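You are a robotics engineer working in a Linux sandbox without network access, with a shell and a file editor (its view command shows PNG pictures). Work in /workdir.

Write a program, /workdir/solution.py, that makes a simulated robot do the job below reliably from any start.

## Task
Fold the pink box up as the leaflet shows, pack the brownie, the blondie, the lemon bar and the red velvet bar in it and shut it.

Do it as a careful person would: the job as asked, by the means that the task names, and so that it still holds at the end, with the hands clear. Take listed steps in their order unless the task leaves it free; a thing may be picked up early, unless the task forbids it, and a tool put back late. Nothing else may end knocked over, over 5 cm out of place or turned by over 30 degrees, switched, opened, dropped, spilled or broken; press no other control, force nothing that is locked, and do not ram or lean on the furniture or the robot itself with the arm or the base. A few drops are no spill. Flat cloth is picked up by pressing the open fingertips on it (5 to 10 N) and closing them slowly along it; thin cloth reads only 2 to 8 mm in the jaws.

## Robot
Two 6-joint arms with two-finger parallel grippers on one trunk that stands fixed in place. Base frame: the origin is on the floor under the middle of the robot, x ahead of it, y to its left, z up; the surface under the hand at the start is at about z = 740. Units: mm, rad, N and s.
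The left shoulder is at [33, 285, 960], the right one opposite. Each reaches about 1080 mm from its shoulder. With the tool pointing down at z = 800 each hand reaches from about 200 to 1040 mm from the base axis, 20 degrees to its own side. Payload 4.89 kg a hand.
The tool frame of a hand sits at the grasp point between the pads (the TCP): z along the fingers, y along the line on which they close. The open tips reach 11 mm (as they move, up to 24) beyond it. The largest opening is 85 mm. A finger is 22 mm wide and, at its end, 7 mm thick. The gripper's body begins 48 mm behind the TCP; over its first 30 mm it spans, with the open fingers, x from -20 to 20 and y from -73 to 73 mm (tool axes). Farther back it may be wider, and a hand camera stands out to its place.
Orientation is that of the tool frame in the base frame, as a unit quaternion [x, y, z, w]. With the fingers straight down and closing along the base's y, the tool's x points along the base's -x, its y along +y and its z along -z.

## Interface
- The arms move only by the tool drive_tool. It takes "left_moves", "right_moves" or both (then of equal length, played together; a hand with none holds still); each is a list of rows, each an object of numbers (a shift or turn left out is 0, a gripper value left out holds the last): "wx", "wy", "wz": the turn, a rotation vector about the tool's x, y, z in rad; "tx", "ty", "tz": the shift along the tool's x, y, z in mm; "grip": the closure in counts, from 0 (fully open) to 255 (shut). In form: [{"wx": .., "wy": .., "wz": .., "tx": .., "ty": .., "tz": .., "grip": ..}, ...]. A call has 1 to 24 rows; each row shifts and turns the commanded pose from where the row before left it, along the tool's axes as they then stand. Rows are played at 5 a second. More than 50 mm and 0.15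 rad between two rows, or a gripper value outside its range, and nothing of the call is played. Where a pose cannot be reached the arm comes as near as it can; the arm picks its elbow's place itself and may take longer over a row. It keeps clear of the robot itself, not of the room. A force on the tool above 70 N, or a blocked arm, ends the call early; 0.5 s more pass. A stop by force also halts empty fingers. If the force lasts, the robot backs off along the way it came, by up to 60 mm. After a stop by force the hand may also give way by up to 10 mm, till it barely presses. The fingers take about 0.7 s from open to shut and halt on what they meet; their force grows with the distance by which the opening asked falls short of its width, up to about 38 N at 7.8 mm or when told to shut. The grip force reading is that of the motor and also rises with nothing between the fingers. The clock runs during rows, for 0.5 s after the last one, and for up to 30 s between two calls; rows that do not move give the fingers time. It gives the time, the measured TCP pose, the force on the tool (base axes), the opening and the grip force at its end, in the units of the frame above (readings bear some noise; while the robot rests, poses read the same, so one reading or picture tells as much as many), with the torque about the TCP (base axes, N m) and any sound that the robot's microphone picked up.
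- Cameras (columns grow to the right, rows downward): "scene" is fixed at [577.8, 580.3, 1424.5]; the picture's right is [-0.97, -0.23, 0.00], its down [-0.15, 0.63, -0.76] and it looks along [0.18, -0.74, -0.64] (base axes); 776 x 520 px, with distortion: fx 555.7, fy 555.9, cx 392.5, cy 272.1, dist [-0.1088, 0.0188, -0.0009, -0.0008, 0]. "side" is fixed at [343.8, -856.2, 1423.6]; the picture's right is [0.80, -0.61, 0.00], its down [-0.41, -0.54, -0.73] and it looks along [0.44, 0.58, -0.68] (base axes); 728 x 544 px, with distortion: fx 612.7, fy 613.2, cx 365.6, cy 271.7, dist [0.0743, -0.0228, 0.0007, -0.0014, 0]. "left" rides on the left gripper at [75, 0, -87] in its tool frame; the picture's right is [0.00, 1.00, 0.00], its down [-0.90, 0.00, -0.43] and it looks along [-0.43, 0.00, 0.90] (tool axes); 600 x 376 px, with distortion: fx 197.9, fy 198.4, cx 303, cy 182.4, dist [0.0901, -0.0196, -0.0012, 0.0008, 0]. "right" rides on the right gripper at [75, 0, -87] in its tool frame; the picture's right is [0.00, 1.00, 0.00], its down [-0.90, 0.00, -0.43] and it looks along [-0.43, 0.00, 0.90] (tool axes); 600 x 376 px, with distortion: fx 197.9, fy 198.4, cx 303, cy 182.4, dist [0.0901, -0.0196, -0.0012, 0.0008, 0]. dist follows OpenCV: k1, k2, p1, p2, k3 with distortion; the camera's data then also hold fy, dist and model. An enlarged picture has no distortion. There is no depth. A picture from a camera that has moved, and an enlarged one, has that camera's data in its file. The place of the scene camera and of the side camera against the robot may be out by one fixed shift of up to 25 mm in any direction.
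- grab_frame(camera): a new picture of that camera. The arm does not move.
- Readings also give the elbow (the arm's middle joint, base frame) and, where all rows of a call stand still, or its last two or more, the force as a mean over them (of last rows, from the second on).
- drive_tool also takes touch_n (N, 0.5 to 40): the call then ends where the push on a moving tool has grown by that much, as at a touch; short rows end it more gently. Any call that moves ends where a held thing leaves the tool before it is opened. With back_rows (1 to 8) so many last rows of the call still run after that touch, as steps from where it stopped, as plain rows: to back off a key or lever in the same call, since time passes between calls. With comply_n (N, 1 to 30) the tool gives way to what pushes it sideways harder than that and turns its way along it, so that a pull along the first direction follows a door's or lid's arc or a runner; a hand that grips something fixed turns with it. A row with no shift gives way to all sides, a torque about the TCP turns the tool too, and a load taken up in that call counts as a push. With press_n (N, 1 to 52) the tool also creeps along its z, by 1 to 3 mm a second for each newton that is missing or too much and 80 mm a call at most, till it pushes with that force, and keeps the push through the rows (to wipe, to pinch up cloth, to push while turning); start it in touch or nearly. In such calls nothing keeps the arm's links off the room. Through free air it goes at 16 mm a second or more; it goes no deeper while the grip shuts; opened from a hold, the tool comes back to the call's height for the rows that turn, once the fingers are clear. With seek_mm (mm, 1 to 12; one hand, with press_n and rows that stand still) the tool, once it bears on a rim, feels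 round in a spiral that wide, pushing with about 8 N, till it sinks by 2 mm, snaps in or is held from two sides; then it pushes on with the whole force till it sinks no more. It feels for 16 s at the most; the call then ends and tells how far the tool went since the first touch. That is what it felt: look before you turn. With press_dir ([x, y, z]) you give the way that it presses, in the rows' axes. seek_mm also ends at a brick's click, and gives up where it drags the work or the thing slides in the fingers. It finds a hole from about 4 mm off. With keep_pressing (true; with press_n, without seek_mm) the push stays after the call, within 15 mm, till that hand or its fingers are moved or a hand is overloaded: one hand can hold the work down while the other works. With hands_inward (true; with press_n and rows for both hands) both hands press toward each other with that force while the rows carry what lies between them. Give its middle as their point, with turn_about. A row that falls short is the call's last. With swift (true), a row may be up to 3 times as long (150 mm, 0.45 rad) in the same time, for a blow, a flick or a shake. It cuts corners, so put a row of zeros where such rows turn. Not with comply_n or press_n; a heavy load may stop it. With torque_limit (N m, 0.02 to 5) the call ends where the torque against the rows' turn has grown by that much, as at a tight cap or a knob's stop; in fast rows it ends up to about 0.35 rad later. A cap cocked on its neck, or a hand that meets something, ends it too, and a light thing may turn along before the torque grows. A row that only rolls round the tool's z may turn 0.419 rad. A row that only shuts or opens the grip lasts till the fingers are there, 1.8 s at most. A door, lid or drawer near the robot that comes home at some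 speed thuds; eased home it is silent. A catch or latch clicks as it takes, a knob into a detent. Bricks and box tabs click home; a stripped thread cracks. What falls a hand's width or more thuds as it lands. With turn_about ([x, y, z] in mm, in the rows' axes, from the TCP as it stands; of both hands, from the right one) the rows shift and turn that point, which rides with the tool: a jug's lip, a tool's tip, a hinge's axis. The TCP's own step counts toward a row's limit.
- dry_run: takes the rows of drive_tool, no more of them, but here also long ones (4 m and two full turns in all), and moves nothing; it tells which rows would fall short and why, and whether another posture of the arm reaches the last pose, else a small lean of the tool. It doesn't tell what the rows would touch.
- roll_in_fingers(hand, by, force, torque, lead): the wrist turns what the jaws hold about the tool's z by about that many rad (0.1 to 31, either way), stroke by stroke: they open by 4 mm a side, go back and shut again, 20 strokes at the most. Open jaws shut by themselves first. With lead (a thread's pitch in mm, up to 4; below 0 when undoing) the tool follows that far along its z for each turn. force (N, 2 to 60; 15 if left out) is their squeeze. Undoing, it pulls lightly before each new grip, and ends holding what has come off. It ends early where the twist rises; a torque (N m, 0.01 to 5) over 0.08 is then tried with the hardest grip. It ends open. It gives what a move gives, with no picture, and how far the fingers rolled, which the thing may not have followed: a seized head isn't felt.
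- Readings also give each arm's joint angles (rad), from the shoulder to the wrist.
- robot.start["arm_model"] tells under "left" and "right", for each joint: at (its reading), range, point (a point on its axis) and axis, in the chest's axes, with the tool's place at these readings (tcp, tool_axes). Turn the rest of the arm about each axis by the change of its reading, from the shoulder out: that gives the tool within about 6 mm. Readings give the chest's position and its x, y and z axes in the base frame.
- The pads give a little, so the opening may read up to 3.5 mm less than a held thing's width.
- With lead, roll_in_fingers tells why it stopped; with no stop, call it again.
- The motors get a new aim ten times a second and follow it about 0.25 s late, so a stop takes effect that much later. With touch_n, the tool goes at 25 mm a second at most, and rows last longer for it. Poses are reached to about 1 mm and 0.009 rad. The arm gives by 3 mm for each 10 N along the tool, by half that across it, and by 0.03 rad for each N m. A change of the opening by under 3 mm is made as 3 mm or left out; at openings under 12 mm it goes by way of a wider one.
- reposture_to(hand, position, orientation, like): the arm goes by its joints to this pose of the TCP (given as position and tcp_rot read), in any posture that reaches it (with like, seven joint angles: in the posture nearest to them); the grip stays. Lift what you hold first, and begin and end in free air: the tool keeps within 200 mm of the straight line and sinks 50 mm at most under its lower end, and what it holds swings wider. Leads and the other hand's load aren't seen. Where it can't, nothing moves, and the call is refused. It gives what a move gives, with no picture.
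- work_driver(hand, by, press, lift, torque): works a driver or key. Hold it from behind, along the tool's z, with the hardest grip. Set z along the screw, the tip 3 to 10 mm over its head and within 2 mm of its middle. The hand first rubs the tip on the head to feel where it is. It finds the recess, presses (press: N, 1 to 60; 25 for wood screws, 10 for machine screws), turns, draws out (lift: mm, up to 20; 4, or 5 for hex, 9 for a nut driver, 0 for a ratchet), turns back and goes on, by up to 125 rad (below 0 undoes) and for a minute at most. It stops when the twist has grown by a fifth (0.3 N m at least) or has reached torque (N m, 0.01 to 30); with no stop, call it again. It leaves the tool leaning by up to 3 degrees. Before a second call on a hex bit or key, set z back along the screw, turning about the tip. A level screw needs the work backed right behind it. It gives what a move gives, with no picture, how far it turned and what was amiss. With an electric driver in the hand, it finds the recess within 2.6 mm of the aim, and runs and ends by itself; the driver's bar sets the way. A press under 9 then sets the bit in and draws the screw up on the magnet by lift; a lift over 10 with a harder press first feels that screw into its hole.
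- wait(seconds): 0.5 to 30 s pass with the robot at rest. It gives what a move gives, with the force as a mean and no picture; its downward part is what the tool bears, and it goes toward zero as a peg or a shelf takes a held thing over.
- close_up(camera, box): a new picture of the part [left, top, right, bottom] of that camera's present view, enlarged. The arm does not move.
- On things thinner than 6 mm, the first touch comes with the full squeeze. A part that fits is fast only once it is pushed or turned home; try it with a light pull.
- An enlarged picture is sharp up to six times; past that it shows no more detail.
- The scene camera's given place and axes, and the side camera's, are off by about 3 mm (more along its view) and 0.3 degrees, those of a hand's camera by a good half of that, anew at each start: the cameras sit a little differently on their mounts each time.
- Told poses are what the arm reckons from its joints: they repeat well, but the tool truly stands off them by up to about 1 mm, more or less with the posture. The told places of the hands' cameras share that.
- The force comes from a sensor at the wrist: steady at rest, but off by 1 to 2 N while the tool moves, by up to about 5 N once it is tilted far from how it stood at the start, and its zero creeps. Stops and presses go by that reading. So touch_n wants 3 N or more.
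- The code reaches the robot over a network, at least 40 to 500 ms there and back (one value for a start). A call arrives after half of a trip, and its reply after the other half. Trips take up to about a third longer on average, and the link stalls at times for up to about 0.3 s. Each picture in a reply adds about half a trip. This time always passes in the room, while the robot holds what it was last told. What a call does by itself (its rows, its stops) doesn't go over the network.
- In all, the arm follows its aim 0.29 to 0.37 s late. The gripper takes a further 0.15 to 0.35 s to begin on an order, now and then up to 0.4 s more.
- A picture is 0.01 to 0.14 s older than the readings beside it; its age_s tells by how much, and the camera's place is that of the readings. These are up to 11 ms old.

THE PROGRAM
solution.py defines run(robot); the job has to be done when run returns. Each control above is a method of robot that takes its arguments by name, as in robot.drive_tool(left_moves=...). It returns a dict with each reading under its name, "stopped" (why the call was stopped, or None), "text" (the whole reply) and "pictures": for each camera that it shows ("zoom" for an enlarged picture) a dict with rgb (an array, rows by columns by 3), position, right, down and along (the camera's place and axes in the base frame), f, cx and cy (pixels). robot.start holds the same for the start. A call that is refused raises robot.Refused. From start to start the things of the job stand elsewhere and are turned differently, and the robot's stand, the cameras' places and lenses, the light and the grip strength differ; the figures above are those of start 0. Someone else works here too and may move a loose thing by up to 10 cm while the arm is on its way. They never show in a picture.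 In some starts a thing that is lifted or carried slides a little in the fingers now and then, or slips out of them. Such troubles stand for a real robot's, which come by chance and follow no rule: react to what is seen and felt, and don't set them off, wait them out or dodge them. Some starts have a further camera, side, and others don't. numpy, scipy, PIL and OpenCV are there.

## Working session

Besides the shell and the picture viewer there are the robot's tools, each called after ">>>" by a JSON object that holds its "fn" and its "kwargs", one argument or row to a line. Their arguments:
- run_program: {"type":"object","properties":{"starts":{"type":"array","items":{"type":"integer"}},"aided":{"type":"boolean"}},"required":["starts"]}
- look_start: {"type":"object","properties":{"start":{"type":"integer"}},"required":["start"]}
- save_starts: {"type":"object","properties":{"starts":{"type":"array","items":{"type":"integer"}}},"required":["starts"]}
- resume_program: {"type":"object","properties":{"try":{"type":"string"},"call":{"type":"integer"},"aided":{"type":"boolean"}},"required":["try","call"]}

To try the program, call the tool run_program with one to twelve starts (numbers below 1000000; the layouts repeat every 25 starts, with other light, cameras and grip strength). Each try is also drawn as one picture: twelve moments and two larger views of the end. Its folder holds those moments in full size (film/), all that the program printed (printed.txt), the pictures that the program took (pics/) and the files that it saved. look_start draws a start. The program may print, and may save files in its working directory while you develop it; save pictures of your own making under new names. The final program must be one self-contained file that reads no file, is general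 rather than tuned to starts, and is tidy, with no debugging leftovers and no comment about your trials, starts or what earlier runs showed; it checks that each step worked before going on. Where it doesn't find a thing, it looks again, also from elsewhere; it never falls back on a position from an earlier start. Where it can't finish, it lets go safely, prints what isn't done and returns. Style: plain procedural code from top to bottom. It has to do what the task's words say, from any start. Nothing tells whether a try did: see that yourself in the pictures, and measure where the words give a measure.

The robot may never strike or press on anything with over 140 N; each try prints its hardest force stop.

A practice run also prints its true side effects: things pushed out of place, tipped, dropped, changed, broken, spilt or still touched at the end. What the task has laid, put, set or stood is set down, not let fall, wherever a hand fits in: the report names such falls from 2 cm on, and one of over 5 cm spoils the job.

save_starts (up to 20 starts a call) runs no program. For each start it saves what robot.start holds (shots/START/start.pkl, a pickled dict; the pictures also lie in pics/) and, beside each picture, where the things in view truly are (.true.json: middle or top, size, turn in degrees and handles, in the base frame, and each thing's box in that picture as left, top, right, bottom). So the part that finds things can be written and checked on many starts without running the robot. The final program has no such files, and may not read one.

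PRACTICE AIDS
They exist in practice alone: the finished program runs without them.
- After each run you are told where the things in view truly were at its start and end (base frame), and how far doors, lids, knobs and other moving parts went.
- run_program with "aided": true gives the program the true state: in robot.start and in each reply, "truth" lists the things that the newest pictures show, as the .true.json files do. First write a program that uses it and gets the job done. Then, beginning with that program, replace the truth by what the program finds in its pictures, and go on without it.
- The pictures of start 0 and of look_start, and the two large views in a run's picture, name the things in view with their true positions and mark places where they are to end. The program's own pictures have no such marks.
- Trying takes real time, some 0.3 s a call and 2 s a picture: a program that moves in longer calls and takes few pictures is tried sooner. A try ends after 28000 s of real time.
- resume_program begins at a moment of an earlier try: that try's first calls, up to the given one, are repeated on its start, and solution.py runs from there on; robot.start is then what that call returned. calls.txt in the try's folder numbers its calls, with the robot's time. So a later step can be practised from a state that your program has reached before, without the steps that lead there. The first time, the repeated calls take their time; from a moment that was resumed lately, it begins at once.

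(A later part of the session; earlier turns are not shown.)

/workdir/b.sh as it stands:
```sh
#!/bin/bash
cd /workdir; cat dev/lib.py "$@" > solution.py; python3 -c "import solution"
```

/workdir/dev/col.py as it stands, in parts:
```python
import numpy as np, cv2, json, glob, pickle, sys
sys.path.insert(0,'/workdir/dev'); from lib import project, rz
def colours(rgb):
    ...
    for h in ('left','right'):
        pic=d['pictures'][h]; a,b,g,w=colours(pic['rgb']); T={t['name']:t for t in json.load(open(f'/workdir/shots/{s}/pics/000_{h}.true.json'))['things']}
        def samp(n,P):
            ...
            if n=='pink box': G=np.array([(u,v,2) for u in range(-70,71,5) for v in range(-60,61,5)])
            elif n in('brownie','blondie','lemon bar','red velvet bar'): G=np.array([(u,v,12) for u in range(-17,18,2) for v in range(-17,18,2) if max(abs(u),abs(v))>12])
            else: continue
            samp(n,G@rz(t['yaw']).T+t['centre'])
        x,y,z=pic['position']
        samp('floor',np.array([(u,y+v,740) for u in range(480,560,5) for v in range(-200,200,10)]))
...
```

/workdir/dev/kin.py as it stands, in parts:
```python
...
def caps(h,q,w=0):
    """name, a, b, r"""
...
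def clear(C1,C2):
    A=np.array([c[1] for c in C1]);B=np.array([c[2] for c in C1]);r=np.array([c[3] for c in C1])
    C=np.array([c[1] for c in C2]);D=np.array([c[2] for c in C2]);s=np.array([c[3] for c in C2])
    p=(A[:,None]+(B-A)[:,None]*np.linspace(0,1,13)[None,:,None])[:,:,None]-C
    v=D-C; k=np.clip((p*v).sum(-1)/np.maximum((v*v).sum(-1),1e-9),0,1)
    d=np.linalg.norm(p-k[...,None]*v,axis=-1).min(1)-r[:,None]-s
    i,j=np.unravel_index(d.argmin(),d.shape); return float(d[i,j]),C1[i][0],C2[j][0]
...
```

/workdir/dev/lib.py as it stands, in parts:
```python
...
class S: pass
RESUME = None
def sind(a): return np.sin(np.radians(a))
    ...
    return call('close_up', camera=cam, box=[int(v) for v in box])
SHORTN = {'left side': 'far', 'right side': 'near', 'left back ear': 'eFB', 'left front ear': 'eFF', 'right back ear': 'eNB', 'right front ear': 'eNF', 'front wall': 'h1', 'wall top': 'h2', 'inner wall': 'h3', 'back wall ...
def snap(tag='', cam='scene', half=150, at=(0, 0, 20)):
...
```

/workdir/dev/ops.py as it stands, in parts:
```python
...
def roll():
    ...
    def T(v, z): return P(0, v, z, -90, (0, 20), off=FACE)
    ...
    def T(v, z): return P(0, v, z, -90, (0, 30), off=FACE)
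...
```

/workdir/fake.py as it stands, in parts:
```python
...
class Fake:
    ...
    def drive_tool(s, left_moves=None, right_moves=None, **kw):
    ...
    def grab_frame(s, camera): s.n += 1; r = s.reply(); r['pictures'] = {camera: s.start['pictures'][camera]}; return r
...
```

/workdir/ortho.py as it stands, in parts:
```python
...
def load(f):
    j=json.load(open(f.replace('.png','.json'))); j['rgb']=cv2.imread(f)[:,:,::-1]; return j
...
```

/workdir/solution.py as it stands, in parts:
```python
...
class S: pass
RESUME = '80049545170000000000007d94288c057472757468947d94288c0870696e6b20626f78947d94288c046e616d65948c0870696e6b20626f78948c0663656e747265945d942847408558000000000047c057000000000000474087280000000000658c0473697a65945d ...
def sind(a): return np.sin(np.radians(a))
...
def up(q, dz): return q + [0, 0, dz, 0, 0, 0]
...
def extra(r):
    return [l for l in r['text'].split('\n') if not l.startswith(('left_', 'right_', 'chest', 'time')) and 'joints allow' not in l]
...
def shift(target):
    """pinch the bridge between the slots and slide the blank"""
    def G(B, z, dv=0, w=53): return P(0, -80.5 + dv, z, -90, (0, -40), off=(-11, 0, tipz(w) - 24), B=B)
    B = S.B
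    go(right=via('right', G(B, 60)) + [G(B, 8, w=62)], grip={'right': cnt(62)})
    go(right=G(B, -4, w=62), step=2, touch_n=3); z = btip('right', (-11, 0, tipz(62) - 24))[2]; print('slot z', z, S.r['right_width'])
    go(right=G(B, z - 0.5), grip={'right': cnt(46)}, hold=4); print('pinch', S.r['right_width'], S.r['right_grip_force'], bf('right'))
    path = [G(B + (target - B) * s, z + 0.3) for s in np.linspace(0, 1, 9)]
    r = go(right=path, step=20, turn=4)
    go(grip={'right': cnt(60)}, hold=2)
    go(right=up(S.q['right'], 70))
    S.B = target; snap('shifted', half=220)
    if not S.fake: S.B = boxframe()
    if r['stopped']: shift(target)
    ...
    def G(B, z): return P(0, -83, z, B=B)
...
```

View /workdir/pics/m.png

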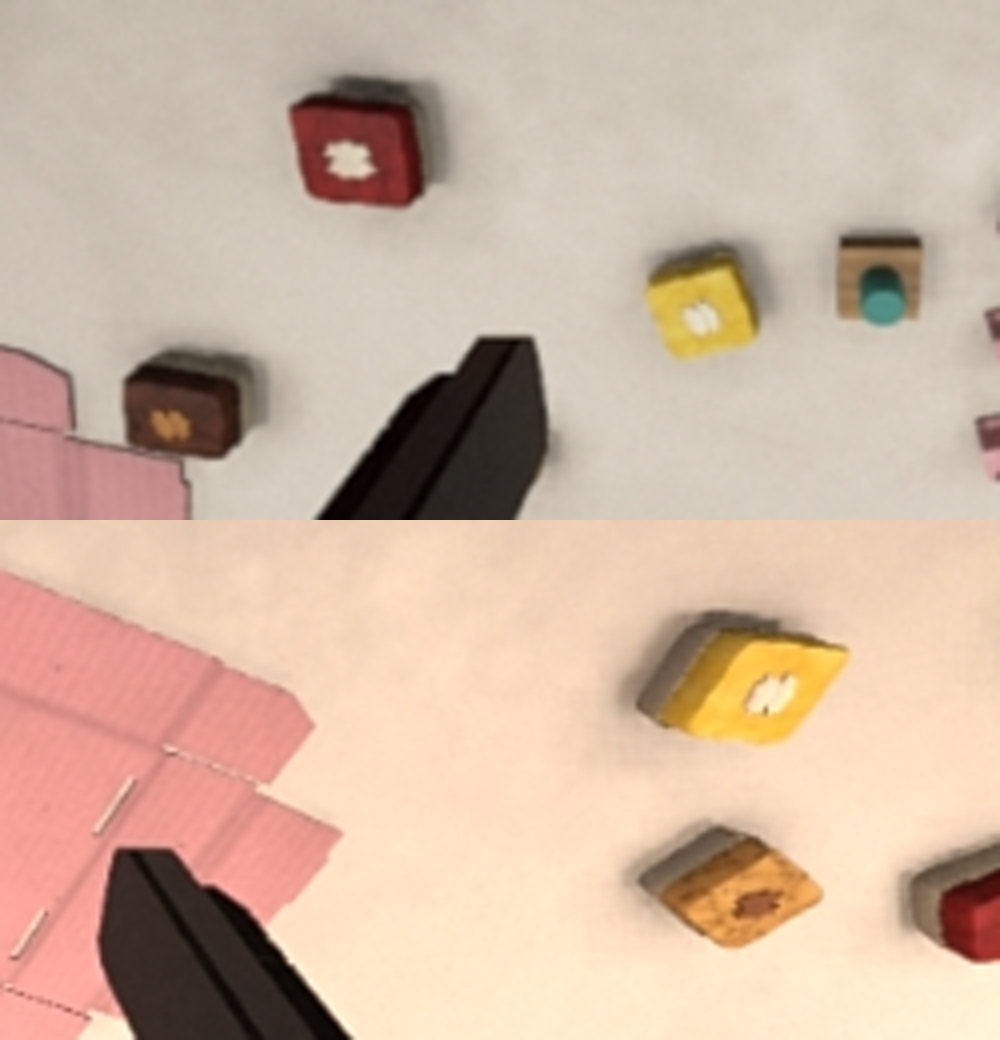

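```bash
mkdir -p /workdir/src && cd /workdir && cat > src/1_base.py <<'E'
"""Fold the pink box, pack the four squares into it and shut it.

Lengths are in mm and angles in degrees; heights count from the table top.
Box frame: the origin is the middle of the box's floor, u points to its near side, v to its lid.
A hand pose is [x, y, z, heading, lean x, lean y] of the shut fingertips. The heading is the way
that the hand's camera stands out, the lean the way that the fingers point off straight down.
"""
import re
from types import SimpleNamespace

import cv2
import numpy as np
from scipy.optimize import least_squares
from scipy.signal import fftconvolve
from scipy.spatial.transform import Rotation

HANDS = ('left', 'right')
TABLE = np.array([0, 0, 740.0])
TIP = 24                    # shut fingertips beyond the TCP
HALF_FINGER = 11
WRIST = 266                 # wrist centre behind the shut fingertips
REACH = 890                 # wrist centre from the arm's first axis, with the elbow still bent
CARD = 2.8

now = SimpleNamespace()     # the robot, and what is known of it and of the things


class Failed(Exception):
    """A step did not work."""


# ---------------------------------------------------------------- geometry

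def sin(angle):
    return np.sin(np.radians(angle))


def cos(angle):
    return np.cos(np.radians(angle))


def spin(angle):
    return np.array([[cos(angle), -sin(angle), 0], [sin(angle), cos(angle), 0], [0, 0, 1]])


def turned(vector):
    return Rotation.from_rotvec(np.radians(vector)).as_matrix()


def nearest_angle(angle, near, period=360):
    return near + (angle - near + period / 2) % period - period / 2


def placed(points, place):
    """Points given in the frame of a thing that stands at place = [x, y, yaw]."""
    return np.asarray(points) @ spin(place[2]).T + [place[0], place[1], 0]


def in_box_frame(point):
    return (np.asarray(point) - [*now.box[:2], 0]) @ spin(now.box[2])


def tool_axes(pose):
    return turned([pose[5], -pose[4], 0]) @ spin(pose[3]) @ np.diag([1, -1, -1])


def at(u, v, z, turn=0, lean=(0, 0), point=(0, 0, 0), place=None):
    """The pose that puts a point of the hand (tool axes, from the shut tips) at u, v, z."""
    place = now.box if place is None else place
    pose = np.array([*placed([u, v, z], place), place[2] + turn, *spin(place[2])[:2, :2] @ lean])
    pose[:3] -= tool_axes(pose) @ point
    return pose


def height(pose, z):
    return np.array([*pose[:2], z, *pose[3:]])


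def tips(width):
    """Where the fingertips are at this opening, from the shut tips: they draw back as they open."""
    return np.array([0, 0, np.sqrt(57.5 ** 2 - (width / 2 - 5.7) ** 2) - 33.2 - TIP])


def outward(hand, point):
    return np.asarray(point[:2]) - now.robot.start['arm_model'][hand]['point'][0][:2]


def spare_reach(hand, pose):
    wrist = pose[:3] - WRIST * tool_axes(pose)[:, 2]
    return REACH - 0.6 * np.hypot(*pose[4:]) - 0.2 * max(0, pose[2] - 20) - np.hypot(*outward(hand, wrist))


def in_reach(hand, pose):
    """The pose, leaned outward as far as the arm needs to get there."""
    pose = pose.copy()
    way = outward(hand, pose)
    while spare_reach(hand, pose) < 0 and np.hypot(*pose[4:]) < 50:
        pose[4:] += 0.5 * way / np.hypot(*way)
    return pose


# ---------------------------------------------------------------- moving

def tool_frame(pose):
    frame = np.eye(4)
    frame[:3, :3] = tool_axes(pose)
    frame[:3, 3] = pose[:3] + TABLE - TIP * frame[:3, 2]
    return frame


def measured(hand):
    axes = Rotation.from_quat(now.reading[hand + '_tcp_rot']).as_matrix()
    z = axes[:, 2]
    lean = z[:2] / max(np.hypot(*z[:2]), 1e-9) * np.degrees(np.arccos(min(-z[2], 1)))
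    x = turned([-lean[1], lean[0], 0]) @ axes[:, 0]
    heading = nearest_angle(np.degrees(np.arctan2(x[1], x[0])), now.pose[hand][3])
    return np.array([*(now.reading[hand + '_position'] + TIP * z - TABLE), heading, *lean])


def felt(hand, point=(0, 0, 0)):
    """Where a point of the hand is in the box frame."""
    pose = measured(hand)
    return in_box_frame(pose[:3] + tool_axes(pose) @ point)


def opening(hand):
    return now.reading[hand + '_width']


def counts(width):
    return round(float(np.interp(width, [0, 4.8, 18.5, 31.1, 45.1, 52.5, 65.1, 85.2],
                                 [255, 240, 200, 160, 120, 100, 60, 0])))


def row(start, end, width):
    change = np.linalg.inv(tool_frame(start)) @ tool_frame(end)
    values = [*Rotation.from_matrix(change[:3, :3]).as_rotvec(), *change[:3, 3]]
    entry = dict(zip(('wx', 'wy', 'wz', 'tx', 'ty', 'tz'), map(float, values)))
    if width is not None:
        entry['grip'] = counts(width)
    return entry


def move(paths, step=42, swing=8, jaws=None, rest=0, free=False, **options):
    """Take the hands together along {hand: pose or list of poses}, and tell whether a touch ended it.

    step and swing limit a row's shift and turn, jaws gives {hand: opening}, rest adds still rows.
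    With free, the hands end in free air, where their readings show what the arms were last told.
    """
    jaws = jaws or {}
    paths = {**{hand: now.pose[hand] for hand in jaws}, **paths}
    paths = {hand: list(np.atleast_2d(path)) for hand, path in paths.items()}
    length = max(map(len, paths.values()))
    goals = np.array([path + path[-1:] * (length - len(path)) for path in paths.values()]).swapaxes(0, 1)
    plan = []
    for index, (start, end) in enumerate(zip([np.array([now.pose[hand] for hand in paths]), *goals], goals)):
        shift, turn, lean = (np.linalg.norm((end - start)[:, part], axis=1).max()
                             for part in (slice(3), slice(3, 6), slice(4, 6)))
        n = int(np.ceil(max(shift / step, (shift + 0.42 * lean) / 46, turn / swing, 1) - 1e-6))
        plan += [(index, start + (end - start) * (k + 1) / n) for k in range(n)]
    plan += plan[-1:] * max(rest, free)
    for first in range(0, len(plan), 24):
        part = plan[first:first + 24]
        rows = {}
        for i, hand in enumerate(paths):
            poses = [now.told[hand]] + [poses[i] for _, poses in part]
            rows[hand + '_moves'] = [row(a, b, jaws.get(hand)) for a, b in zip(poses, poses[1:])]
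            now.pose[hand] = now.told[hand] = poses[-1]
        now.reading = now.robot.drive_tool(**rows, **options)
        now.clicks += now.reading['text'].count('click')
        stop = now.reading['stopped']
        for hand in HANDS if stop else paths if 'press_n' in options else ():
            now.pose[hand] = now.told[hand] = measured(hand)
        if stop and 'left the tool' in stop:
            number = re.search(r'row (\d+)', stop)
            index = part[min(int(number[1]), len(part)) - 1 if number else -1][0]
            return move({hand: goals[index:, i] for i, hand in enumerate(paths)},
                        step, swing, jaws, rest, free, **options)
        if stop and 'touch_n' in options:
            return True
        if stop:
            raise Failed('a move was stopped: ' + stop)
    for hand in paths if free else ():
        now.told[hand] = measured(hand)
    return False


def set_jaws(hand, width, rest=3):
    move({}, jaws={hand: width}, rest=rest)


def over_to(hand, pose, z):
    """Up to at least z, and across to above the pose."""
    start = now.pose[hand]
    return [height(start, max(z, start[2])), height(pose, max(z, pose[2]))]


def hold_down(hand, u, v, force, turn=0, lean=(0, 0), clear=80):
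    """Pin the card to the table with the shut fingertips until let_go."""
    lower_edge = -np.sign(tool_axes(at(u, v, 0, turn, lean))[2, 0]) * (np.hypot(*lean) > 15)
    pose = at(u, v, 8, turn, lean, (HALF_FINGER * lower_edge, 0, 0))
    move({hand: over_to(hand, pose, clear) + [height(pose, 35)]}, jaws={hand: 0}, free=True)
    move({hand: pose}, step=20)
    down = tool_axes(pose).T @ [0, 0, -1]
    move({hand: pose}, rest=5, press_n=force, press_dir=down.round(3).tolist(), keep_pressing=True)
    if now.reading[hand + '_ft_force'][2] < force / 2:
        raise Failed('the holding hand does not bear on the card')


def let_go(hand, z=60):
    move({hand: height(now.pose[hand], z)}, free=True)


E
cat > src/2_see.py <<'E'
# ---------------------------------------------------------------- the blank

def mirrored(half):
    return half + [(-u, v) for u, v in reversed(half)]


def blank_panels():
    """name: (parent, a point of the crease, the way away from the crease, flat outline)."""
    panels = {
        'floor': (None, None, None, mirrored([(81.4, -86.5), (81.4, 86.5)])),
        'front wall': ('floor', (0, -86.5), (0, -1), mirrored([(82.5, -86.5), (82.5, -141)])),
        'inner wall': ('front wall', (0, -141), (0, -1), mirrored(
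            [(79.5, -141), (76.5, -194.3), (64, -194.3), (61, -197.5), (29, -197.5), (26, -194.3)])),
        'back wall': ('floor', (0, 86.5), (0, 1), mirrored([(82, 86.5), (82, 137.6)])),
        'lid': ('back wall', (0, 137.6), (0, 1), mirrored([(77.2, 137.6), (77.2, 300.7)])),
        'flap': ('lid', (0, 300.7), (0, 1), mirrored([(72.5, 300.7), (61, 344)])),
    }
    for name, s in (('near', 1), ('far', -1)):
        side = [(81.4, -84.5), (133.3, -84.5), (133.3, 84.5), (81.4, 84.5)]
        wing = [(77.2, 144), (94, 150), (104, 160), (120.7, 190), (120.7, 277), (77.2, 294)]
        ear = [(85, 83.2), (131.5, 83.2), (131.5, 123), (121, 142.5), (85, 142.5)]
        panels[f'{name} side'] = ('floor', (81.4 * s, 0), (s, 0), [(u * s, v) for u, v in side])
        panels[f'{name} wing'] = ('lid', (77.2 * s, 0), (s, 0), [(u * s, v) for u, v in wing])
        for end, e in (('back', 1), ('front', -1)):
            panels[f'{name} {end} ear'] = (f'{name} side', (0, 83.2 * e), (0, e), [(u * s, v * e) for u, v in ear])
    return panels


PANELS = blank_panels()


def panel_frames(folds):
    """For each panel, the turn and the shift that take its flat points to the folded box."""
    frames = {'floor': (np.eye(3), np.zeros(3))}
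    for name, (parent, crease, away, _) in list(PANELS.items())[1:]:
        turn = turned(np.array([away[1], -away[0], 0]) * folds.get(name, 0))
        crease = np.array([*crease, CARD / 2])
        frames[name] = (frames[parent][0] @ turn, frames[parent][1] + frames[parent][0] @ (crease - turn @ crease))
    return frames


def box_faces(folds):
    return [np.array([(u, v, CARD / 2) for u, v in PANELS[name][3]]) @ turn.T + shift
            for name, (turn, shift) in panel_frames(folds).items()]


# ---------------------------------------------------------------- seeing

# redness, blueness and log brightness against the table, and how far each may stray
PINK = ((0.32, 0.07, -0.5), (0.16, 0.10, 0.8))
CAKES = {
    'brownie': ((0.36, -0.11, -1.35), (0.17, 0.11, 0.6)),
    'blondie': ((0.27, -0.5, -0.5), (0.12, 0.2, 0.6)),
    'lemon bar': ((0.11, -0.8, -0.15), (0.1, 0.45, 0.5)),
    'red velvet bar': ((0.88, 0.03, -1.45), (0.35, 0.16, 0.7)),
}
FINGER_ROW = 0.55           # the hand's own fingers come into its picture below this share of it


def view_of(hand, picture):
    image = cv2.GaussianBlur(picture['rgb'].astype(np.float32), (0, 0), 0.7) + 4
    palest = image.min(axis=2)
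    white = np.median(image[palest >= np.percentile(palest, 93)], axis=0)
    red, green, blue = np.moveaxis(image / white, 2, 0)
    colour = np.dstack([np.log(red / green), np.log(blue / green), np.log(green)])
    bare = (colour[..., 0] < 0.13) & (np.abs(colour[..., 1]) < 0.12) & (green > 0.45)
    return dict(picture, hand=hand, colour=colour, bare=bare, blush=red - green)


def take_view(hand):
    return view_of(hand, now.robot.grab_frame(camera=hand)['pictures'][hand])


def camera(view, mount=None):
    """The camera's place and axes, corrected for the way it sits on its mount."""
    mount = now.mount[view['hand']] if mount is None else mount
    axes = np.column_stack([view['right'], view['down'], view['along']])
    return view['position'] - TABLE + axes @ mount[:3], axes @ turned(mount[3:])


def project(view, points, mount=None):
    eye, axes = camera(view, mount)
    x, y, z = np.moveaxis((points - eye) @ axes, -1, 0)
    z = np.maximum(z, np.hypot(x, y) / 1.9 + 1e-6)
    x, y = x / z, y / z
    k1, k2, p1, p2, k3 = view['dist']
    r2 = x * x + y * y
    scale = 1 + r2 * (k1 + r2 * (k2 + r2 * k3))
    return np.stack([view['cx'] + view['f'] * (x * scale + 2 * p1 * x * y + p2 * (r2 + 2 * x * x)),
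                     view['cy'] + view['fy'] * (y * scale + 2 * p2 * x * y + p1 * (r2 + 2 * y * y))], axis=-1)


def sample(layer, pixels):
    pixels = pixels.astype(np.float32)
    return cv2.remap(layer.astype(np.float32), pixels[..., 0], pixels[..., 1], cv2.INTER_LINEAR)


def coloured(view, shade):
    return (((view['colour'] - shade[0]) / shade[1]) ** 2).sum(axis=2) < 1.5


def grid_around(middle, half, cell, z=0):
    """Points of a level plane, with x along the rows and y along the columns."""
    x, y = (middle[i] + cell * np.arange(-int(half[i] / cell), int(half[i] / cell) + 1) for i in (0, 1))
    return np.stack(np.meshgrid(x, y, [z], indexing='ij'), axis=-1)[:, :, 0]


def painted(polygons, grid):
    cell = grid[1, 0, 0] - grid[0, 0, 0]
    mask = np.zeros(grid.shape[:2], np.uint8)
    for polygon in polygons:
        corners = (polygon[:, :2] - grid[0, 0, :2])[:, ::-1] / cell
        cv2.fillPoly(mask, [np.round(corners * 16).astype(np.int32)], 1, shift=4)
    return mask


def silhouette(view, faces, place, grid):
    """What a thing hides of the grid's plane from this camera."""
    eye, _ = camera(view)
    rays = [placed(face, place) - eye for face in faces]
    return painted([eye + ray * (grid[0, 0, 2] - eye[2]) / np.minimum(ray[:, 2:], -20) for ray in rays], grid)


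def match(views, evidence, faces, grid, middle, yaws):
    """The place [x, y, yaw] at which the thing's silhouettes cover most evidence, and their share of it."""
    cell = grid[1, 0, 0] - grid[0, 0, 0]
    best = (-np.inf, None, None)
    for yaw in yaws:
        masks = [silhouette(view, faces, [*middle[:2], yaw], grid).astype(np.float32) for view in views]
        score = sum(fftconvolve(layer, mask[::-1, ::-1], 'same') for layer, mask in zip(evidence, masks))
        peak = np.argwhere(score > score.max() - 0.002 * abs(score.max()) - 1e-3)
        if score.max() > best[0]:
            shift = (peak.mean(axis=0) - np.array(score.shape) // 2) * cell
            best = (score.max(), np.array([*(middle[:2] + shift), yaw]), sum(mask.sum() for mask in masks))
    return best[1], best[0] / best[2]


def box_evidence(views, grid):
    """1 where a view shows card, -1 where it shows bare table."""
    return [sample(1.0 * coloured(view, PINK) - view['bare'], project(view, grid)) for view in views]


def outline_points():
    """Points along the panels' flat outlines, each with a neighbour just inside the card."""
    points = {}
    for name, (*_, outline) in PANELS.items():
        corners = np.array(outline, float)
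        ends = np.roll(corners, -1, axis=0)
        winding = np.sign(np.sum(corners[:, 0] * ends[:, 1] - corners[:, 1] * ends[:, 0]))
        points[name] = []
        for a, b in zip(corners, ends):
            length = np.hypot(*(b - a))
            along = np.array([*(b - a), 0]) / length
            for s in np.arange(3, length - 3, 5):
                point = np.array([*a, CARD / 2]) + s * along
                points[name].append([point, point + along, point + winding * np.cross([0, 0, 1], along)])
    return {name: np.array(found) for name, found in points.items()}


OUTLINE = outline_points()


def outline_seen(view, place, folds, mount=None):
    """The outline points, on the face of the card that is turned to the camera."""
    eye, _ = camera(view, mount)
    points = []
    for name, (turn, shift) in panel_frames(folds).items():
        part, normal = placed(OUTLINE[name] @ turn.T + shift, place), spin(place[2]) @ turn[:, 2]
        points.append(part + normal * CARD / 2 * np.tanh((eye - part[0, 0]) @ normal / 10))
    return np.concatenate(points)


def edges_found(view, place, folds, mount, search):
    """Outline points that show against the table: their numbers, pixels and normals in the picture."""
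    pixels = project(view, outline_seen(view, place, folds, mount), mount)
    along = pixels[:, 1] - pixels[:, 0]
    normal = along[:, ::-1] * [1, -1] / (np.linalg.norm(along, axis=1, keepdims=True) + 1e-9)
    normal *= np.sign(((pixels[:, 0] - pixels[:, 2]) * normal).sum(axis=1, keepdims=True))
    mask = np.zeros(view['bare'].shape, np.uint8)
    for face in box_faces(folds):
        ring = np.linspace(face, np.roll(face, -1, axis=0), 6, endpoint=False, axis=1).reshape(-1, 3)
        cv2.fillPoly(mask, [np.round(project(view, placed(ring, place), mount) * 16).astype(np.int32)], 1, shift=4)
    steps = np.arange(-search - 0.5, search + 0.6, 0.25)
    fall = -np.gradient(sample(view['blush'], pixels[:, :1] + steps[:, None] * normal[:, None]), axis=1)
    weight = np.maximum(fall - 0.5 * fall.max(axis=1, keepdims=True), 0) + 1e-9
    found = pixels[:, 0] + normal * (weight @ steps / weight.sum(axis=1))[:, None]
    good = ((sample(mask, (pixels[:, 0] + 3 * normal)[:, None]) < 0.1)
            & (sample(coloured(view, PINK), (found - 2.5 * normal)[:, None]) > 0.5)
            & (sample(view['bare'], (found + 2.5 * normal)[:, None]) > 0.5))[:, 0]
    return np.flatnonzero(good), found[good], normal[good]


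def fit_box(views, loose=(), calibrate=None):
    """Fit the box's place, the loose folds and one camera's mount to the edges in the views."""
    first = np.array([*now.box, *(now.folds[name] for name in loose), *([0] * 6 if calibrate else [])], float)
    spread = np.array([50, 50, 50] + [5] * len(loose) + ([2, 2, 2, 0.2, 0.2, 0.2] if calibrate else []))

    def model(values, view):
        folds = {**now.folds, **dict(zip(loose, values[3:]))}
        return values[:3], folds, values[-6:] if view['hand'] == calibrate else None

    def misfit(values):
        gaps = []
        for view, (index, found, normal) in zip(views, edges):
            place, folds, mount = model(values, view)
            pixels = project(view, outline_seen(view, place, folds, mount)[index, 0], mount)
            gaps.append(((pixels - found) * normal).sum(axis=1))
        return np.concatenate(gaps + [(values - first) / spread / 2])

    values = first
    for search in (6, 4, 2, 2):
        edges = [edges_found(view, *model(values, view), search) for view in views]
        fit = least_squares(misfit, values, loss='cauchy', f_scale=search / 4, max_nfev=8, x_scale='jac')
        values = fit.x
    gaps = np.abs(fit.fun[:-len(values)])
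    if (gaps < 1).sum() < 40:
        return False
    now.box, now.folds, _ = model(values, views[0])
    if calibrate:
        now.mount[calibrate] = values[-6:]
    return np.mean(gaps < 1) > 0.6


def find_box(views, loose=(), span=30):
    """Find the box within span degrees of its last heading, and the angles of the loose folds."""
    grid = grid_around(now.box, (480, 640), 4)
    yaws = now.box[2] + np.arange(-span, span + 1, 3)
    place, share = match(views, box_evidence(views, grid), box_faces(now.folds), grid, now.box, yaws)
    if share < 0.2:
        return False
    if np.hypot(*(place - now.box)[:2]) > 14 or abs(place[2] - now.box[2]) > 5:
        now.box = place
    grid = grid_around(placed([0, 70, 0], now.box), (300, 420), 2)
    evidence = box_evidence(views, grid)

    def fitness(name, angle):
        faces = box_faces({**now.folds, name: angle})
        cover = sum((silhouette(view, faces, now.box, grid) * layer).sum() for view, layer in zip(views, evidence))
        return cover - 0.3 * abs(angle - now.folds[name])

    for _ in range(2):
        for name in loose:
            now.folds[name] = max(range(0, 121, 4), key=lambda angle: fitness(name, angle))
        if not fit_box(views, loose):
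            return False
    return True


def cake_faces(z):
    """The part of a cake that shows above its paper case."""
    rim = np.array([(s * a, s * b) for s in (1, -1) for a, b in ((22, -18), (22, 18), (18, 22), (-18, 22))])
    top, low = (np.column_stack([rim, np.full(len(rim), z + level)]) for level in (25, 15))
    return [top] + [np.array([top[i - 1], top[i], low[i], low[i - 1]]) for i in range(len(rim))]


def spot_cake(name, views):
    """Roughly where a cake is on the table, or None."""
    grid = grid_around((now.edge + 260, 0), (250, 480), 2, z=22)
    seen = np.max([sample(coloured(view, CAKES[name]), project(view, grid)) for view in views], axis=0)
    score = cv2.blur(seen, (19, 19)) - 0.7 * cv2.blur(seen, (45, 45))
    peak = np.unravel_index(score.argmax(), score.shape)
    return np.array([*grid[peak][:2], 0]) if score[peak] > 0.3 else None


def measure_cake(name, view, near, z=0):
    """The place of a cake whose foot is at height z within some 3 cm of near, or None."""
    layer = 2.0 * coloured(view, CAKES[name]) - 1
    layer[view['colour'][..., 2] < -1.9] = 0
    place, share = near, 0
    for half, cell, yaws in ((75, 1.5, np.arange(-45, 45, 6)), (50, 0.5, np.arange(-6, 6.1, 1))):
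        grid = grid_around(place, (half, half), cell, z + 22)
        place, share = match([view], [sample(layer, project(view, grid))], cake_faces(z), grid, place, place[2] + yaws)
    return place if share > 0.35 else None


def find_edge(views):
    """The x of the table's near edge."""
    grid = grid_around((650, -100), (250, 400), 1)
    bare = np.max([sample(view['bare'], project(view, grid)) for view in views], axis=0).mean(axis=1)
    rise = np.convolve(bare, [1] * 6 + [-1] * 6, 'same')[10:-10]
    return grid[10 + rise.argmax(), 0, 0] - 0.5


E
cat > dev/tv.py <<'E'
import sys, pickle, json, glob, time
exec(open('/workdir/src/1_base.py').read()+open('/workdir/src/2_see.py').read())
np.set_printoptions(precision=1,suppress=True,linewidth=200)
def truth_place(T):
    "refined from several parts' rounded centres"
    b=T['pink box']; A=[];B=[]
    ref={'pink box':(0,0),'pink box lid':(0,219.15),'pink box back wall':(0,112.05),'pink box right side':(107.35,0),'pink box left side':(-107.35,0)}
    for n,p in ref.items():
        if n in T: A.append(p); B.append(T[n]['centre'][:2])
    A=np.array(A);B=np.array(B)
    f=least_squares(lambda v:(placed(np.c_[A,0*A[:,0]],v)[:,:2]-B).ravel(),[*b['centre'][:2],b['yaw']%360]); return f.x
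if __name__=='__main__':
  for s in list(range(15))+[31,56,81]:
    d=pickle.load(open(f'/workdir/shots/{s}/start.pkl','rb')); T={}
    for f in glob.glob(f'/workdir/shots/{s}/pics/*.true.json'):
        for t in json.load(open(f))['things']: T[t['name']]=t
    now.mount={h:np.zeros(6) for h in HANDS}; now.folds={n:0 for n in PANELS}; now.box=np.array([780,-180,180.])
    t0=time.time(); views=[view_of(h,d['pictures'][h]) for h in HANDS]
    now.edge=find_edge(views); ok=find_box(views,span=60); t1=time.time()
    out=f'{s} edge {now.edge} {ok} err {now.box-truth_place(T)} t{t1-t0:.1f} '
    for n in CAKES:
        c=spot_cake(n,views); t=np.array([*T[n]['centre'][:2],T[n]['yaw']])
        if c is None: out+=f' {n[:3]} none'; continue
        m=measure_cake(n,views[0],c)
        out+=f' {n[:3]} {np.hypot(*(c-t)[:2]):.0f}'+(' -' if m is None else f' {np.array([*(m-t)[:2],nearest_angle(m[2]-t[2],0,90)]).round().astype(int)}')
    print(out,f't{time.time()-t1:.1f}')
E
python3 dev/tv.py
```

```text
0 edge 638.5 True err [-1.   2.3  0.2] t1.0  bro 2 [-2  1  0] blo 3 [-1  2  3] lem 3 [2 1 1] red 5 - t0.3
1 edge 637.5 True err [ 0.1 -3.9 -0.3] t0.9  bro 5 - blo 14 - lem 3 - red 10 - t0.3
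2 edge 589.5 True err [-0.8  1.2 -0.1] t1.0  bro 10 - blo 8 [-1  0  0] lem 4 [-1 -1  3] red 2 - t0.3
3 edge 587.5 False err [-3.4 -0.2  0.3] t0.7  bro 23 - blo 14 [-4  6 -3] lem 5 [ 0  6 -1] red 23 - t0.3
4 edge 586.5 True err [-2.2  0.1 -0.1] t0.9  bro 4 - blo 4 [-2  3 -5] lem 3 - red 14 - t0.3
5 edge 686.5 True err [-2.  -1.   0.2] t0.9  bro 6 - blo 11 [-2  0  2] lem 3 [-2 -2  2] red 5 - t0.3
6 edge 589.5 True err [-1.3 -3.  -0. ] t0.9  bro 2 - blo 6 [-2  1  2] lem 2 [-2 -1 -1] red 2 [-2  0 -2] t0.3
7 edge 586.5 True err [-2.1  1.6 -0.3] t1.0  bro 8 - blo 22 - lem 1 [ 1  4 -2] red 4 - t0.3
8 edge 637.5 False err [ 0.8 -3.1  0. ] t0.7  bro 11 - blo 10 [ 1 -3 -2] lem 8 [ 3 -3 -2] red 17 - t0.3
9 edge 590.5 True err [ 1.1 -1.2 -0.1] t0.8  bro 14 - blo none lem 2 [4 1 1] red 1 - t0.2
10 edge 589.5 True err [-0.1  0.3  0. ] t0.8  bro 2 - blo 14 - lem 3 [2 2 2] red 4 [0 4 1] t0.3
11 edge 589.5 True err [-0.4 -1.4 -0.1] t0.9  bro 5 [-1  0 -1] blo 18 [ 2  1 -4] lem 10 - red 4 [2 1 1] t0.3
12 edge 588.5 True err [-1.2 -4.3 -0.5] t0.9  bro 4 [-3 -2 -1] blo 11 - lem 13 - red 6 [-2 -3  3] t0.3
13 edge 589.5 True err [-1.7 -4.8 -0.1] t1.0  bro 3 [-2 -3  1] blo 9 [-4 -4  3] lem none red 5 [-3 -4 -1] t0.2
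14 edge 587.5 False err [-1.2 -2.1 -0.7] t0.7  bro 11 - blo 6 [ 0 -1  1] lem 22 [ 0 -2 -1] red none t0.2
31 edge 588.5 True err [-0.8 -0.2  0.3] t0.9  bro 415 - blo 13 - lem 5 [-3 -1 -2] red 5 [-4 -1  1] t0.3
56 edge 588.5 True err [ 1.  -2.7  0. ] t1.0  bro 24 - blo 8 [-2 -2 15] lem 9 [ 0 -2  1] red 23 - t0.3
81 edge 588.5 True err [-0.3 -3.  -0.1] t0.8  bro 2 - blo 5 [ 2 -1 -2] lem 2 [ 0 -2 -2] red 1 [-1  0 -1] t0.3
```

```bash
cd /workdir && cat > src/3_look.py <<'E'
# ---------------------------------------------------------------- looking around

def survey(hands):
    """Views of the near and of the far part of the table."""
    views = []
    for x, lean in ((720, 0), (850, 20)):
        poses = {hand: np.array([x, 130 if hand == 'left' else -260, 230, 180, lean, 0]) for hand in hands}
        move({hand: over_to(hand, pose, 100) for hand, pose in poses.items()}, jaws=dict.fromkeys(hands, 85), free=True)
        views += [take_view(hand) for hand in hands]
    return views


def look(*loose, v=70):
    """Both hands look down on the box, to renew its place and the angles of the loose folds."""
    for u, z in ((-40, 210), (10, 250), (-80, 270)):
        poses = {'left': in_reach('left', at(u, v - 270, z - 60)), 'right': in_reach('right', at(u, v, z))}
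        move({hand: [height(now.pose[hand], max(now.pose[hand][2], 100)), pose] for hand, pose in poses.items()},
             jaws=dict.fromkeys(HANDS, 0), free=True)
        if find_box([take_view(hand) for hand in HANDS], loose):
            return
    raise Failed('the box is not seen as it should be')


def calibrate(hand, v):
    """Find how a hand's camera sits on its mount, from three views of the flat blank."""
    for _ in range(3):
        views = []
        for heading, z in ((250, 160), (180, 210), (110, 160)):
            pose = in_reach(hand, at(0, v, z, heading - now.box[2], point=(75, 0, 0)))
            move({hand: pose}, jaws={hand: 0}, free=True)
            views.append(take_view(hand))
        if find_box(views[1:2]) and fit_box(views, calibrate=hand):
            return
    raise Failed(f'the {hand} camera does not show the blank well')


# ---------------------------------------------------------------- the cakes

CAKE_GRIP = 43.9            # enough to carry a cake, too little to dent it
SLOTS = ((-43, -17, 0), (-17, 45, -90), (43, 19, 0), (17, -41, -90))    # u, v and the hand's turn


def cake_grasp(name):
    """The most upright pose of the left hand on a cake, with the most room for its fingers."""
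    place = now.cakes[name]
    way = outward('left', place)
    bearing = np.degrees(np.arctan2(way[1], way[0]))
    others = [[*now.cakes[other][:2], 32] for other in now.cakes if other != name]
    walls = [[*placed([u, v, 0], now.box)[:2], 0] for s in range(-80, 81, 10)
             for u, v in ((s, -80), (s, 84), (-80, s), (80, s))]
    obstacles = np.array(others + walls)
    choices = []
    for heading in nearest_angle(place[2] + np.arange(0, 360, 90), bearing + 180):
        across = np.array([cos(heading), sin(heading)])
        camera_on_top = across @ way > 0
        for lean in range(0, 56 if camera_on_top else 31, 2):
            pose = np.array([*place[:2], 18.5, heading, *(across * lean * (1 if camera_on_top else -1))])
            pose[:3] -= tool_axes(pose) @ (tips(CAKE_GRIP) - [0, 0, 6.5])
            if spare_reach('left', pose) >= 0 and abs(heading - bearing - 180) < 166:
                fingers = placed([[0, 36, 0], [0, -36, 0]], [*place[:2], heading])[:, None, :2]
                room = (np.linalg.norm(fingers - obstacles[:, :2], axis=2) - obstacles[:, 2]).min()
                choices.append((lean + abs(heading - 135) / 100 - 2 * min(room, 16), pose))
                break
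    if not choices:
        raise Failed(f'the {name} is out of reach')
    return min(choices, key=lambda choice: choice[0])[1]


def find_cakes(names, views):
    for name in names:
        place = spot_cake(name, views)
        if place is not None:
            now.cakes[name] = place


def hover_over_cake(name):
    """Bring the open left hand over a cake that it sees there, and return the pose to grasp it."""
    for _ in range(6):
        if name in now.cakes:
            z = CARD if in_the_box(now.cakes[name], 80) else 0
            grasp = cake_grasp(name)
            move({'left': over_to('left', height(grasp, 65), 80) + [height(grasp, 65)]}, jaws={'left': 85}, free=True)
            place = measure_cake(name, take_view('left'), now.cakes.pop(name), z)
            if place is not None:
                now.cakes[name] = place
                change = cake_grasp(name) - grasp
                if np.abs(change[:3]).max() < 8 and np.abs(change[3:]).max() < 10:
                    return grasp + change + [0, 0, z, 0, 0, 0]
                continue
        find_cakes([name], survey(['left']))
    raise Failed(f'the {name} is not found')


def in_the_box(place, half):
    return np.abs(in_box_frame([*place[:2], 0])).max() < half


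def carry_cake(name, grasp, goal, floor):
    """Take a cake to goal = [x, y, heading] and set it down; tell whether it stands there."""
    move({'left': height(grasp, 42)}, jaws={'left': 62}, rest=1)
    move({'left': grasp}, step=20)
    set_jaws('left', CAKE_GRIP)
    turn = spin(goal[2] - grasp[3])
    foot = CARD if in_the_box(now.cakes[name], 80) else 0
    offset = turn @ (grasp[:3] - [*now.cakes.pop(name)[:2], foot])
    rest = np.array([*(offset + [goal[0], goal[1], floor]), goal[2], *turn[:2, :2] @ grasp[4:]])
    lift = 65 if floor or foot else 42
    now.set_down = height(grasp, grasp[2])
    move({'left': [grasp + [0, 0, lift - foot, 0, 0, 0], rest + [0, 0, lift - floor, 0, 0, 0]]}, step=35, free=True)
    held = measure_cake(name, take_view('left'), goal, lift)
    if held is None:
        now.set_down = None
        return False
    rest[:2] -= (held - goal)[:2]
    rest[3] -= nearest_angle(held[2] - goal[2], 0, 90)
    move({'left': [height(rest, now.pose['left'][2]), height(rest, rest[2] + 10), rest]}, step=15)
    set_jaws('left', 52, rest=2)
    now.set_down = None
    move({'left': height(rest, 85)}, step=25, free=True)
    place = measure_cake(name, take_view('left'), goal, floor)
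    if place is not None:
        now.cakes[name] = place
    return place is not None and np.hypot(*(place - goal)[:2]) < 9


def distance_from(polygons, grid):
    return cv2.distanceTransform(1 - painted(polygons, grid), cv2.DIST_L2, 5) * (grid[1, 0, 0] - grid[0, 0, 0])


def put_aside(name, polygons):
    """Move a cake to a bare spot within easy reach and off the polygons."""
    views = survey(['left'])
    find_cakes([name], views)
    grid = grid_around((now.edge + 200, 100), (260, 280), 4)
    bare = np.max([sample(view['bare'], project(view, grid)) for view in views], axis=0) > 0.5
    bare |= grid[..., 0] < now.edge + 8
    room = 4 * cv2.distanceTransform(cv2.medianBlur(bare.astype(np.uint8), 3), cv2.DIST_L2, 5)
    grasp = hover_over_cake(name)
    way = outward('left', grasp)
    span = np.linalg.norm(grid[..., :2] - (grasp[:2] - way), axis=2)
    free = ((room > 48) & (distance_from(polygons, grid) > 50) & (span < REACH - 20)
            & (grid[..., 0] > now.edge + 45) & (grid[..., 1] < 320))
    if not free.any():
        raise Failed(f'there is no room to put the {name} aside')
    cost = np.linalg.norm(grid[..., :2] - grasp[:2], axis=2) - 8 * np.minimum(room, 66)
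    spot = grid[np.unravel_index(np.where(free, cost, np.inf).argmin(), cost.shape)]
    swing = outward('left', spot)
    heading = grasp[3] + np.degrees(np.arctan2(swing[1], swing[0]) - np.arctan2(way[1], way[0]))
    carry_cake(name, grasp, np.array([*spot[:2], heading]), 0)


def room_around(place, front):
    return placed([(u, v, 0) for u, v in mirrored([(170, -front), (170, 360)])], place)


def clear_cakes(polygons):
    """Put aside the cakes that stand on or by the polygons."""
    for _ in range(10):
        for _ in range(2):
            if len(now.cakes) < len(CAKES):
                find_cakes(set(CAKES) - set(now.cakes), survey(['left']))
        in_the_way = [name for name, place in now.cakes.items()
                      if painted(polygons, grid_around(place, (30, 30), 2)).any()]
        if not in_the_way:
            return
        put_aside(max(in_the_way, key=lambda name: now.cakes[name][1]), polygons)
    raise Failed('cakes are still in the way')


def pack(name, slot):
    for _ in range(6):
        grasp = hover_over_cake(name)
        if np.hypot(*grasp[4:]) > 0:
            put_aside(name, [room_around(now.box, 110)])
        elif carry_cake(name, grasp, np.array([*placed([*slot[:2], 0], now.box)[:2], now.box[2] + slot[2]]), CARD):
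            return
    raise Failed(f'the {name} is not in its place')


E
cat > src/4_fold.py <<'E'
# ---------------------------------------------------------------- folding

def work_places():
    """Where the blank is folded, and where the lid is done: near side over the edge, in reach of both hands."""
    x = min(now.edge + 90, max(745, now.edge + 45))
    first = np.array([x, max(-200, -250 + 1.55 * (x - 675)), 180])
    dx, dy = outward('left', (now.edge + 107, 0))
    return first, np.array([now.edge + 90, max(-92, 45 - dy - np.sqrt((REACH - 5) ** 2 - dx ** 2)), 180])


def slide_blank(goal):
    """Pinch the bridge between the floor's two slots, and slide the blank to the goal."""
    def pinch(place, z, width=53):
        return at(0, -80.5, z, -90, (0, -40), tips(width) - [HALF_FINGER, 0, 0], place)

    for _ in range(6):
        start = now.box
        move({'right': over_to('right', pinch(start, 60), 90) + [pinch(start, 60)]}, jaws={'right': 62}, free=True)
        if not find_box([take_view('right')]):
            look()
        if np.abs(now.box - goal).max() < 5 and abs(now.box[2] - goal[2]) < 2:
            return
        if np.abs(now.box - start).max() > 8:
            clear_for_slide(goal)
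            continue
        start = now.box
        move({'right': pinch(start, 7, 62)})
        move({'right': pinch(start, -4, 62)}, step=2, touch_n=3)
        z = felt('right', tips(62) - [HALF_FINGER, 0, 0])[2]
        move({'right': pinch(start, z - 0.5)}, jaws={'right': 46}, rest=4)
        if opening('right') > 49:
            move({'right': [pinch(place, z + 0.3) for place in np.linspace(start, goal, 9)]}, step=20, swing=4)
            now.box = goal
        set_jaws('right', 60, rest=2)
    raise Failed('the blank does not slide to its place')


def clear_for_slide(goal):
    swept = [placed(face, place) for place in np.linspace(now.box, goal, 12) for face in box_faces({})]
    first, second = work_places()
    clear_cakes(swept + [room_around(first, 230), room_around(second, 130)])


def crease(hand, name, length, along, turn, over, dwell):
    """Raise a flat panel by its cut edge, and bend it well past upright so that it stays up.

    along gives the finger's two places along the crease: for the first lift, and for the rest.
    """
    _, point, away, _ = PANELS[name]
    away = np.array(away)
    hinge = away @ point
    face = -round(away @ [cos(turn), sin(turn)])
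    side = (HALF_FINGER * face, 0, 0)

    def finger(out, z, c=along[1]):
        return at(*(away * (hinge + out) + np.abs(away[::-1]) * c), z, turn, point=side)

    def lift(z, start, end, c, force):
        angles = [start] * 3 + list(np.linspace(start, end, 8))
        path = [finger(length * cos(a) + 3.5, z + length * (sin(a) - sin(start)), c) for a in angles]
        move({hand: path}, press_n=force, press_dir=[face, 0, 0])

    def bend(angle, radius=length - 9):
        return finger(radius * cos(angle) + 1.5 * sin(angle), 1.5 + radius * sin(angle) - 1.5 * cos(angle))

    beside = finger(length + 8, 18, along[0])
    move({hand: over_to(hand, beside, 90) + [beside]}, jaws={hand: 0}, free=True)
    if finger(length, 0)[0] < now.edge - HALF_FINGER - 12:
        move({hand: height(beside, -12)}, step=20)
        lift(-12, 0, 48, along[0], 15)
    else:
        move({hand: [height(beside, z) for z in (7, 3, 0, -2)]}, rest=2)
        lift(felt(hand)[2] - 0.3, 0, 42, along[0], 20)
        move({hand: finger(length + 10, 36, along[0])}, free=True)
        move({hand: [finger(length + 8, 10), finger(length + 3, 2)]}, step=25)
        lift(2, 12, 52, along[1], 12)
    steps = [angle for angle in (110, 130, 145, 160) if angle < over - 5]
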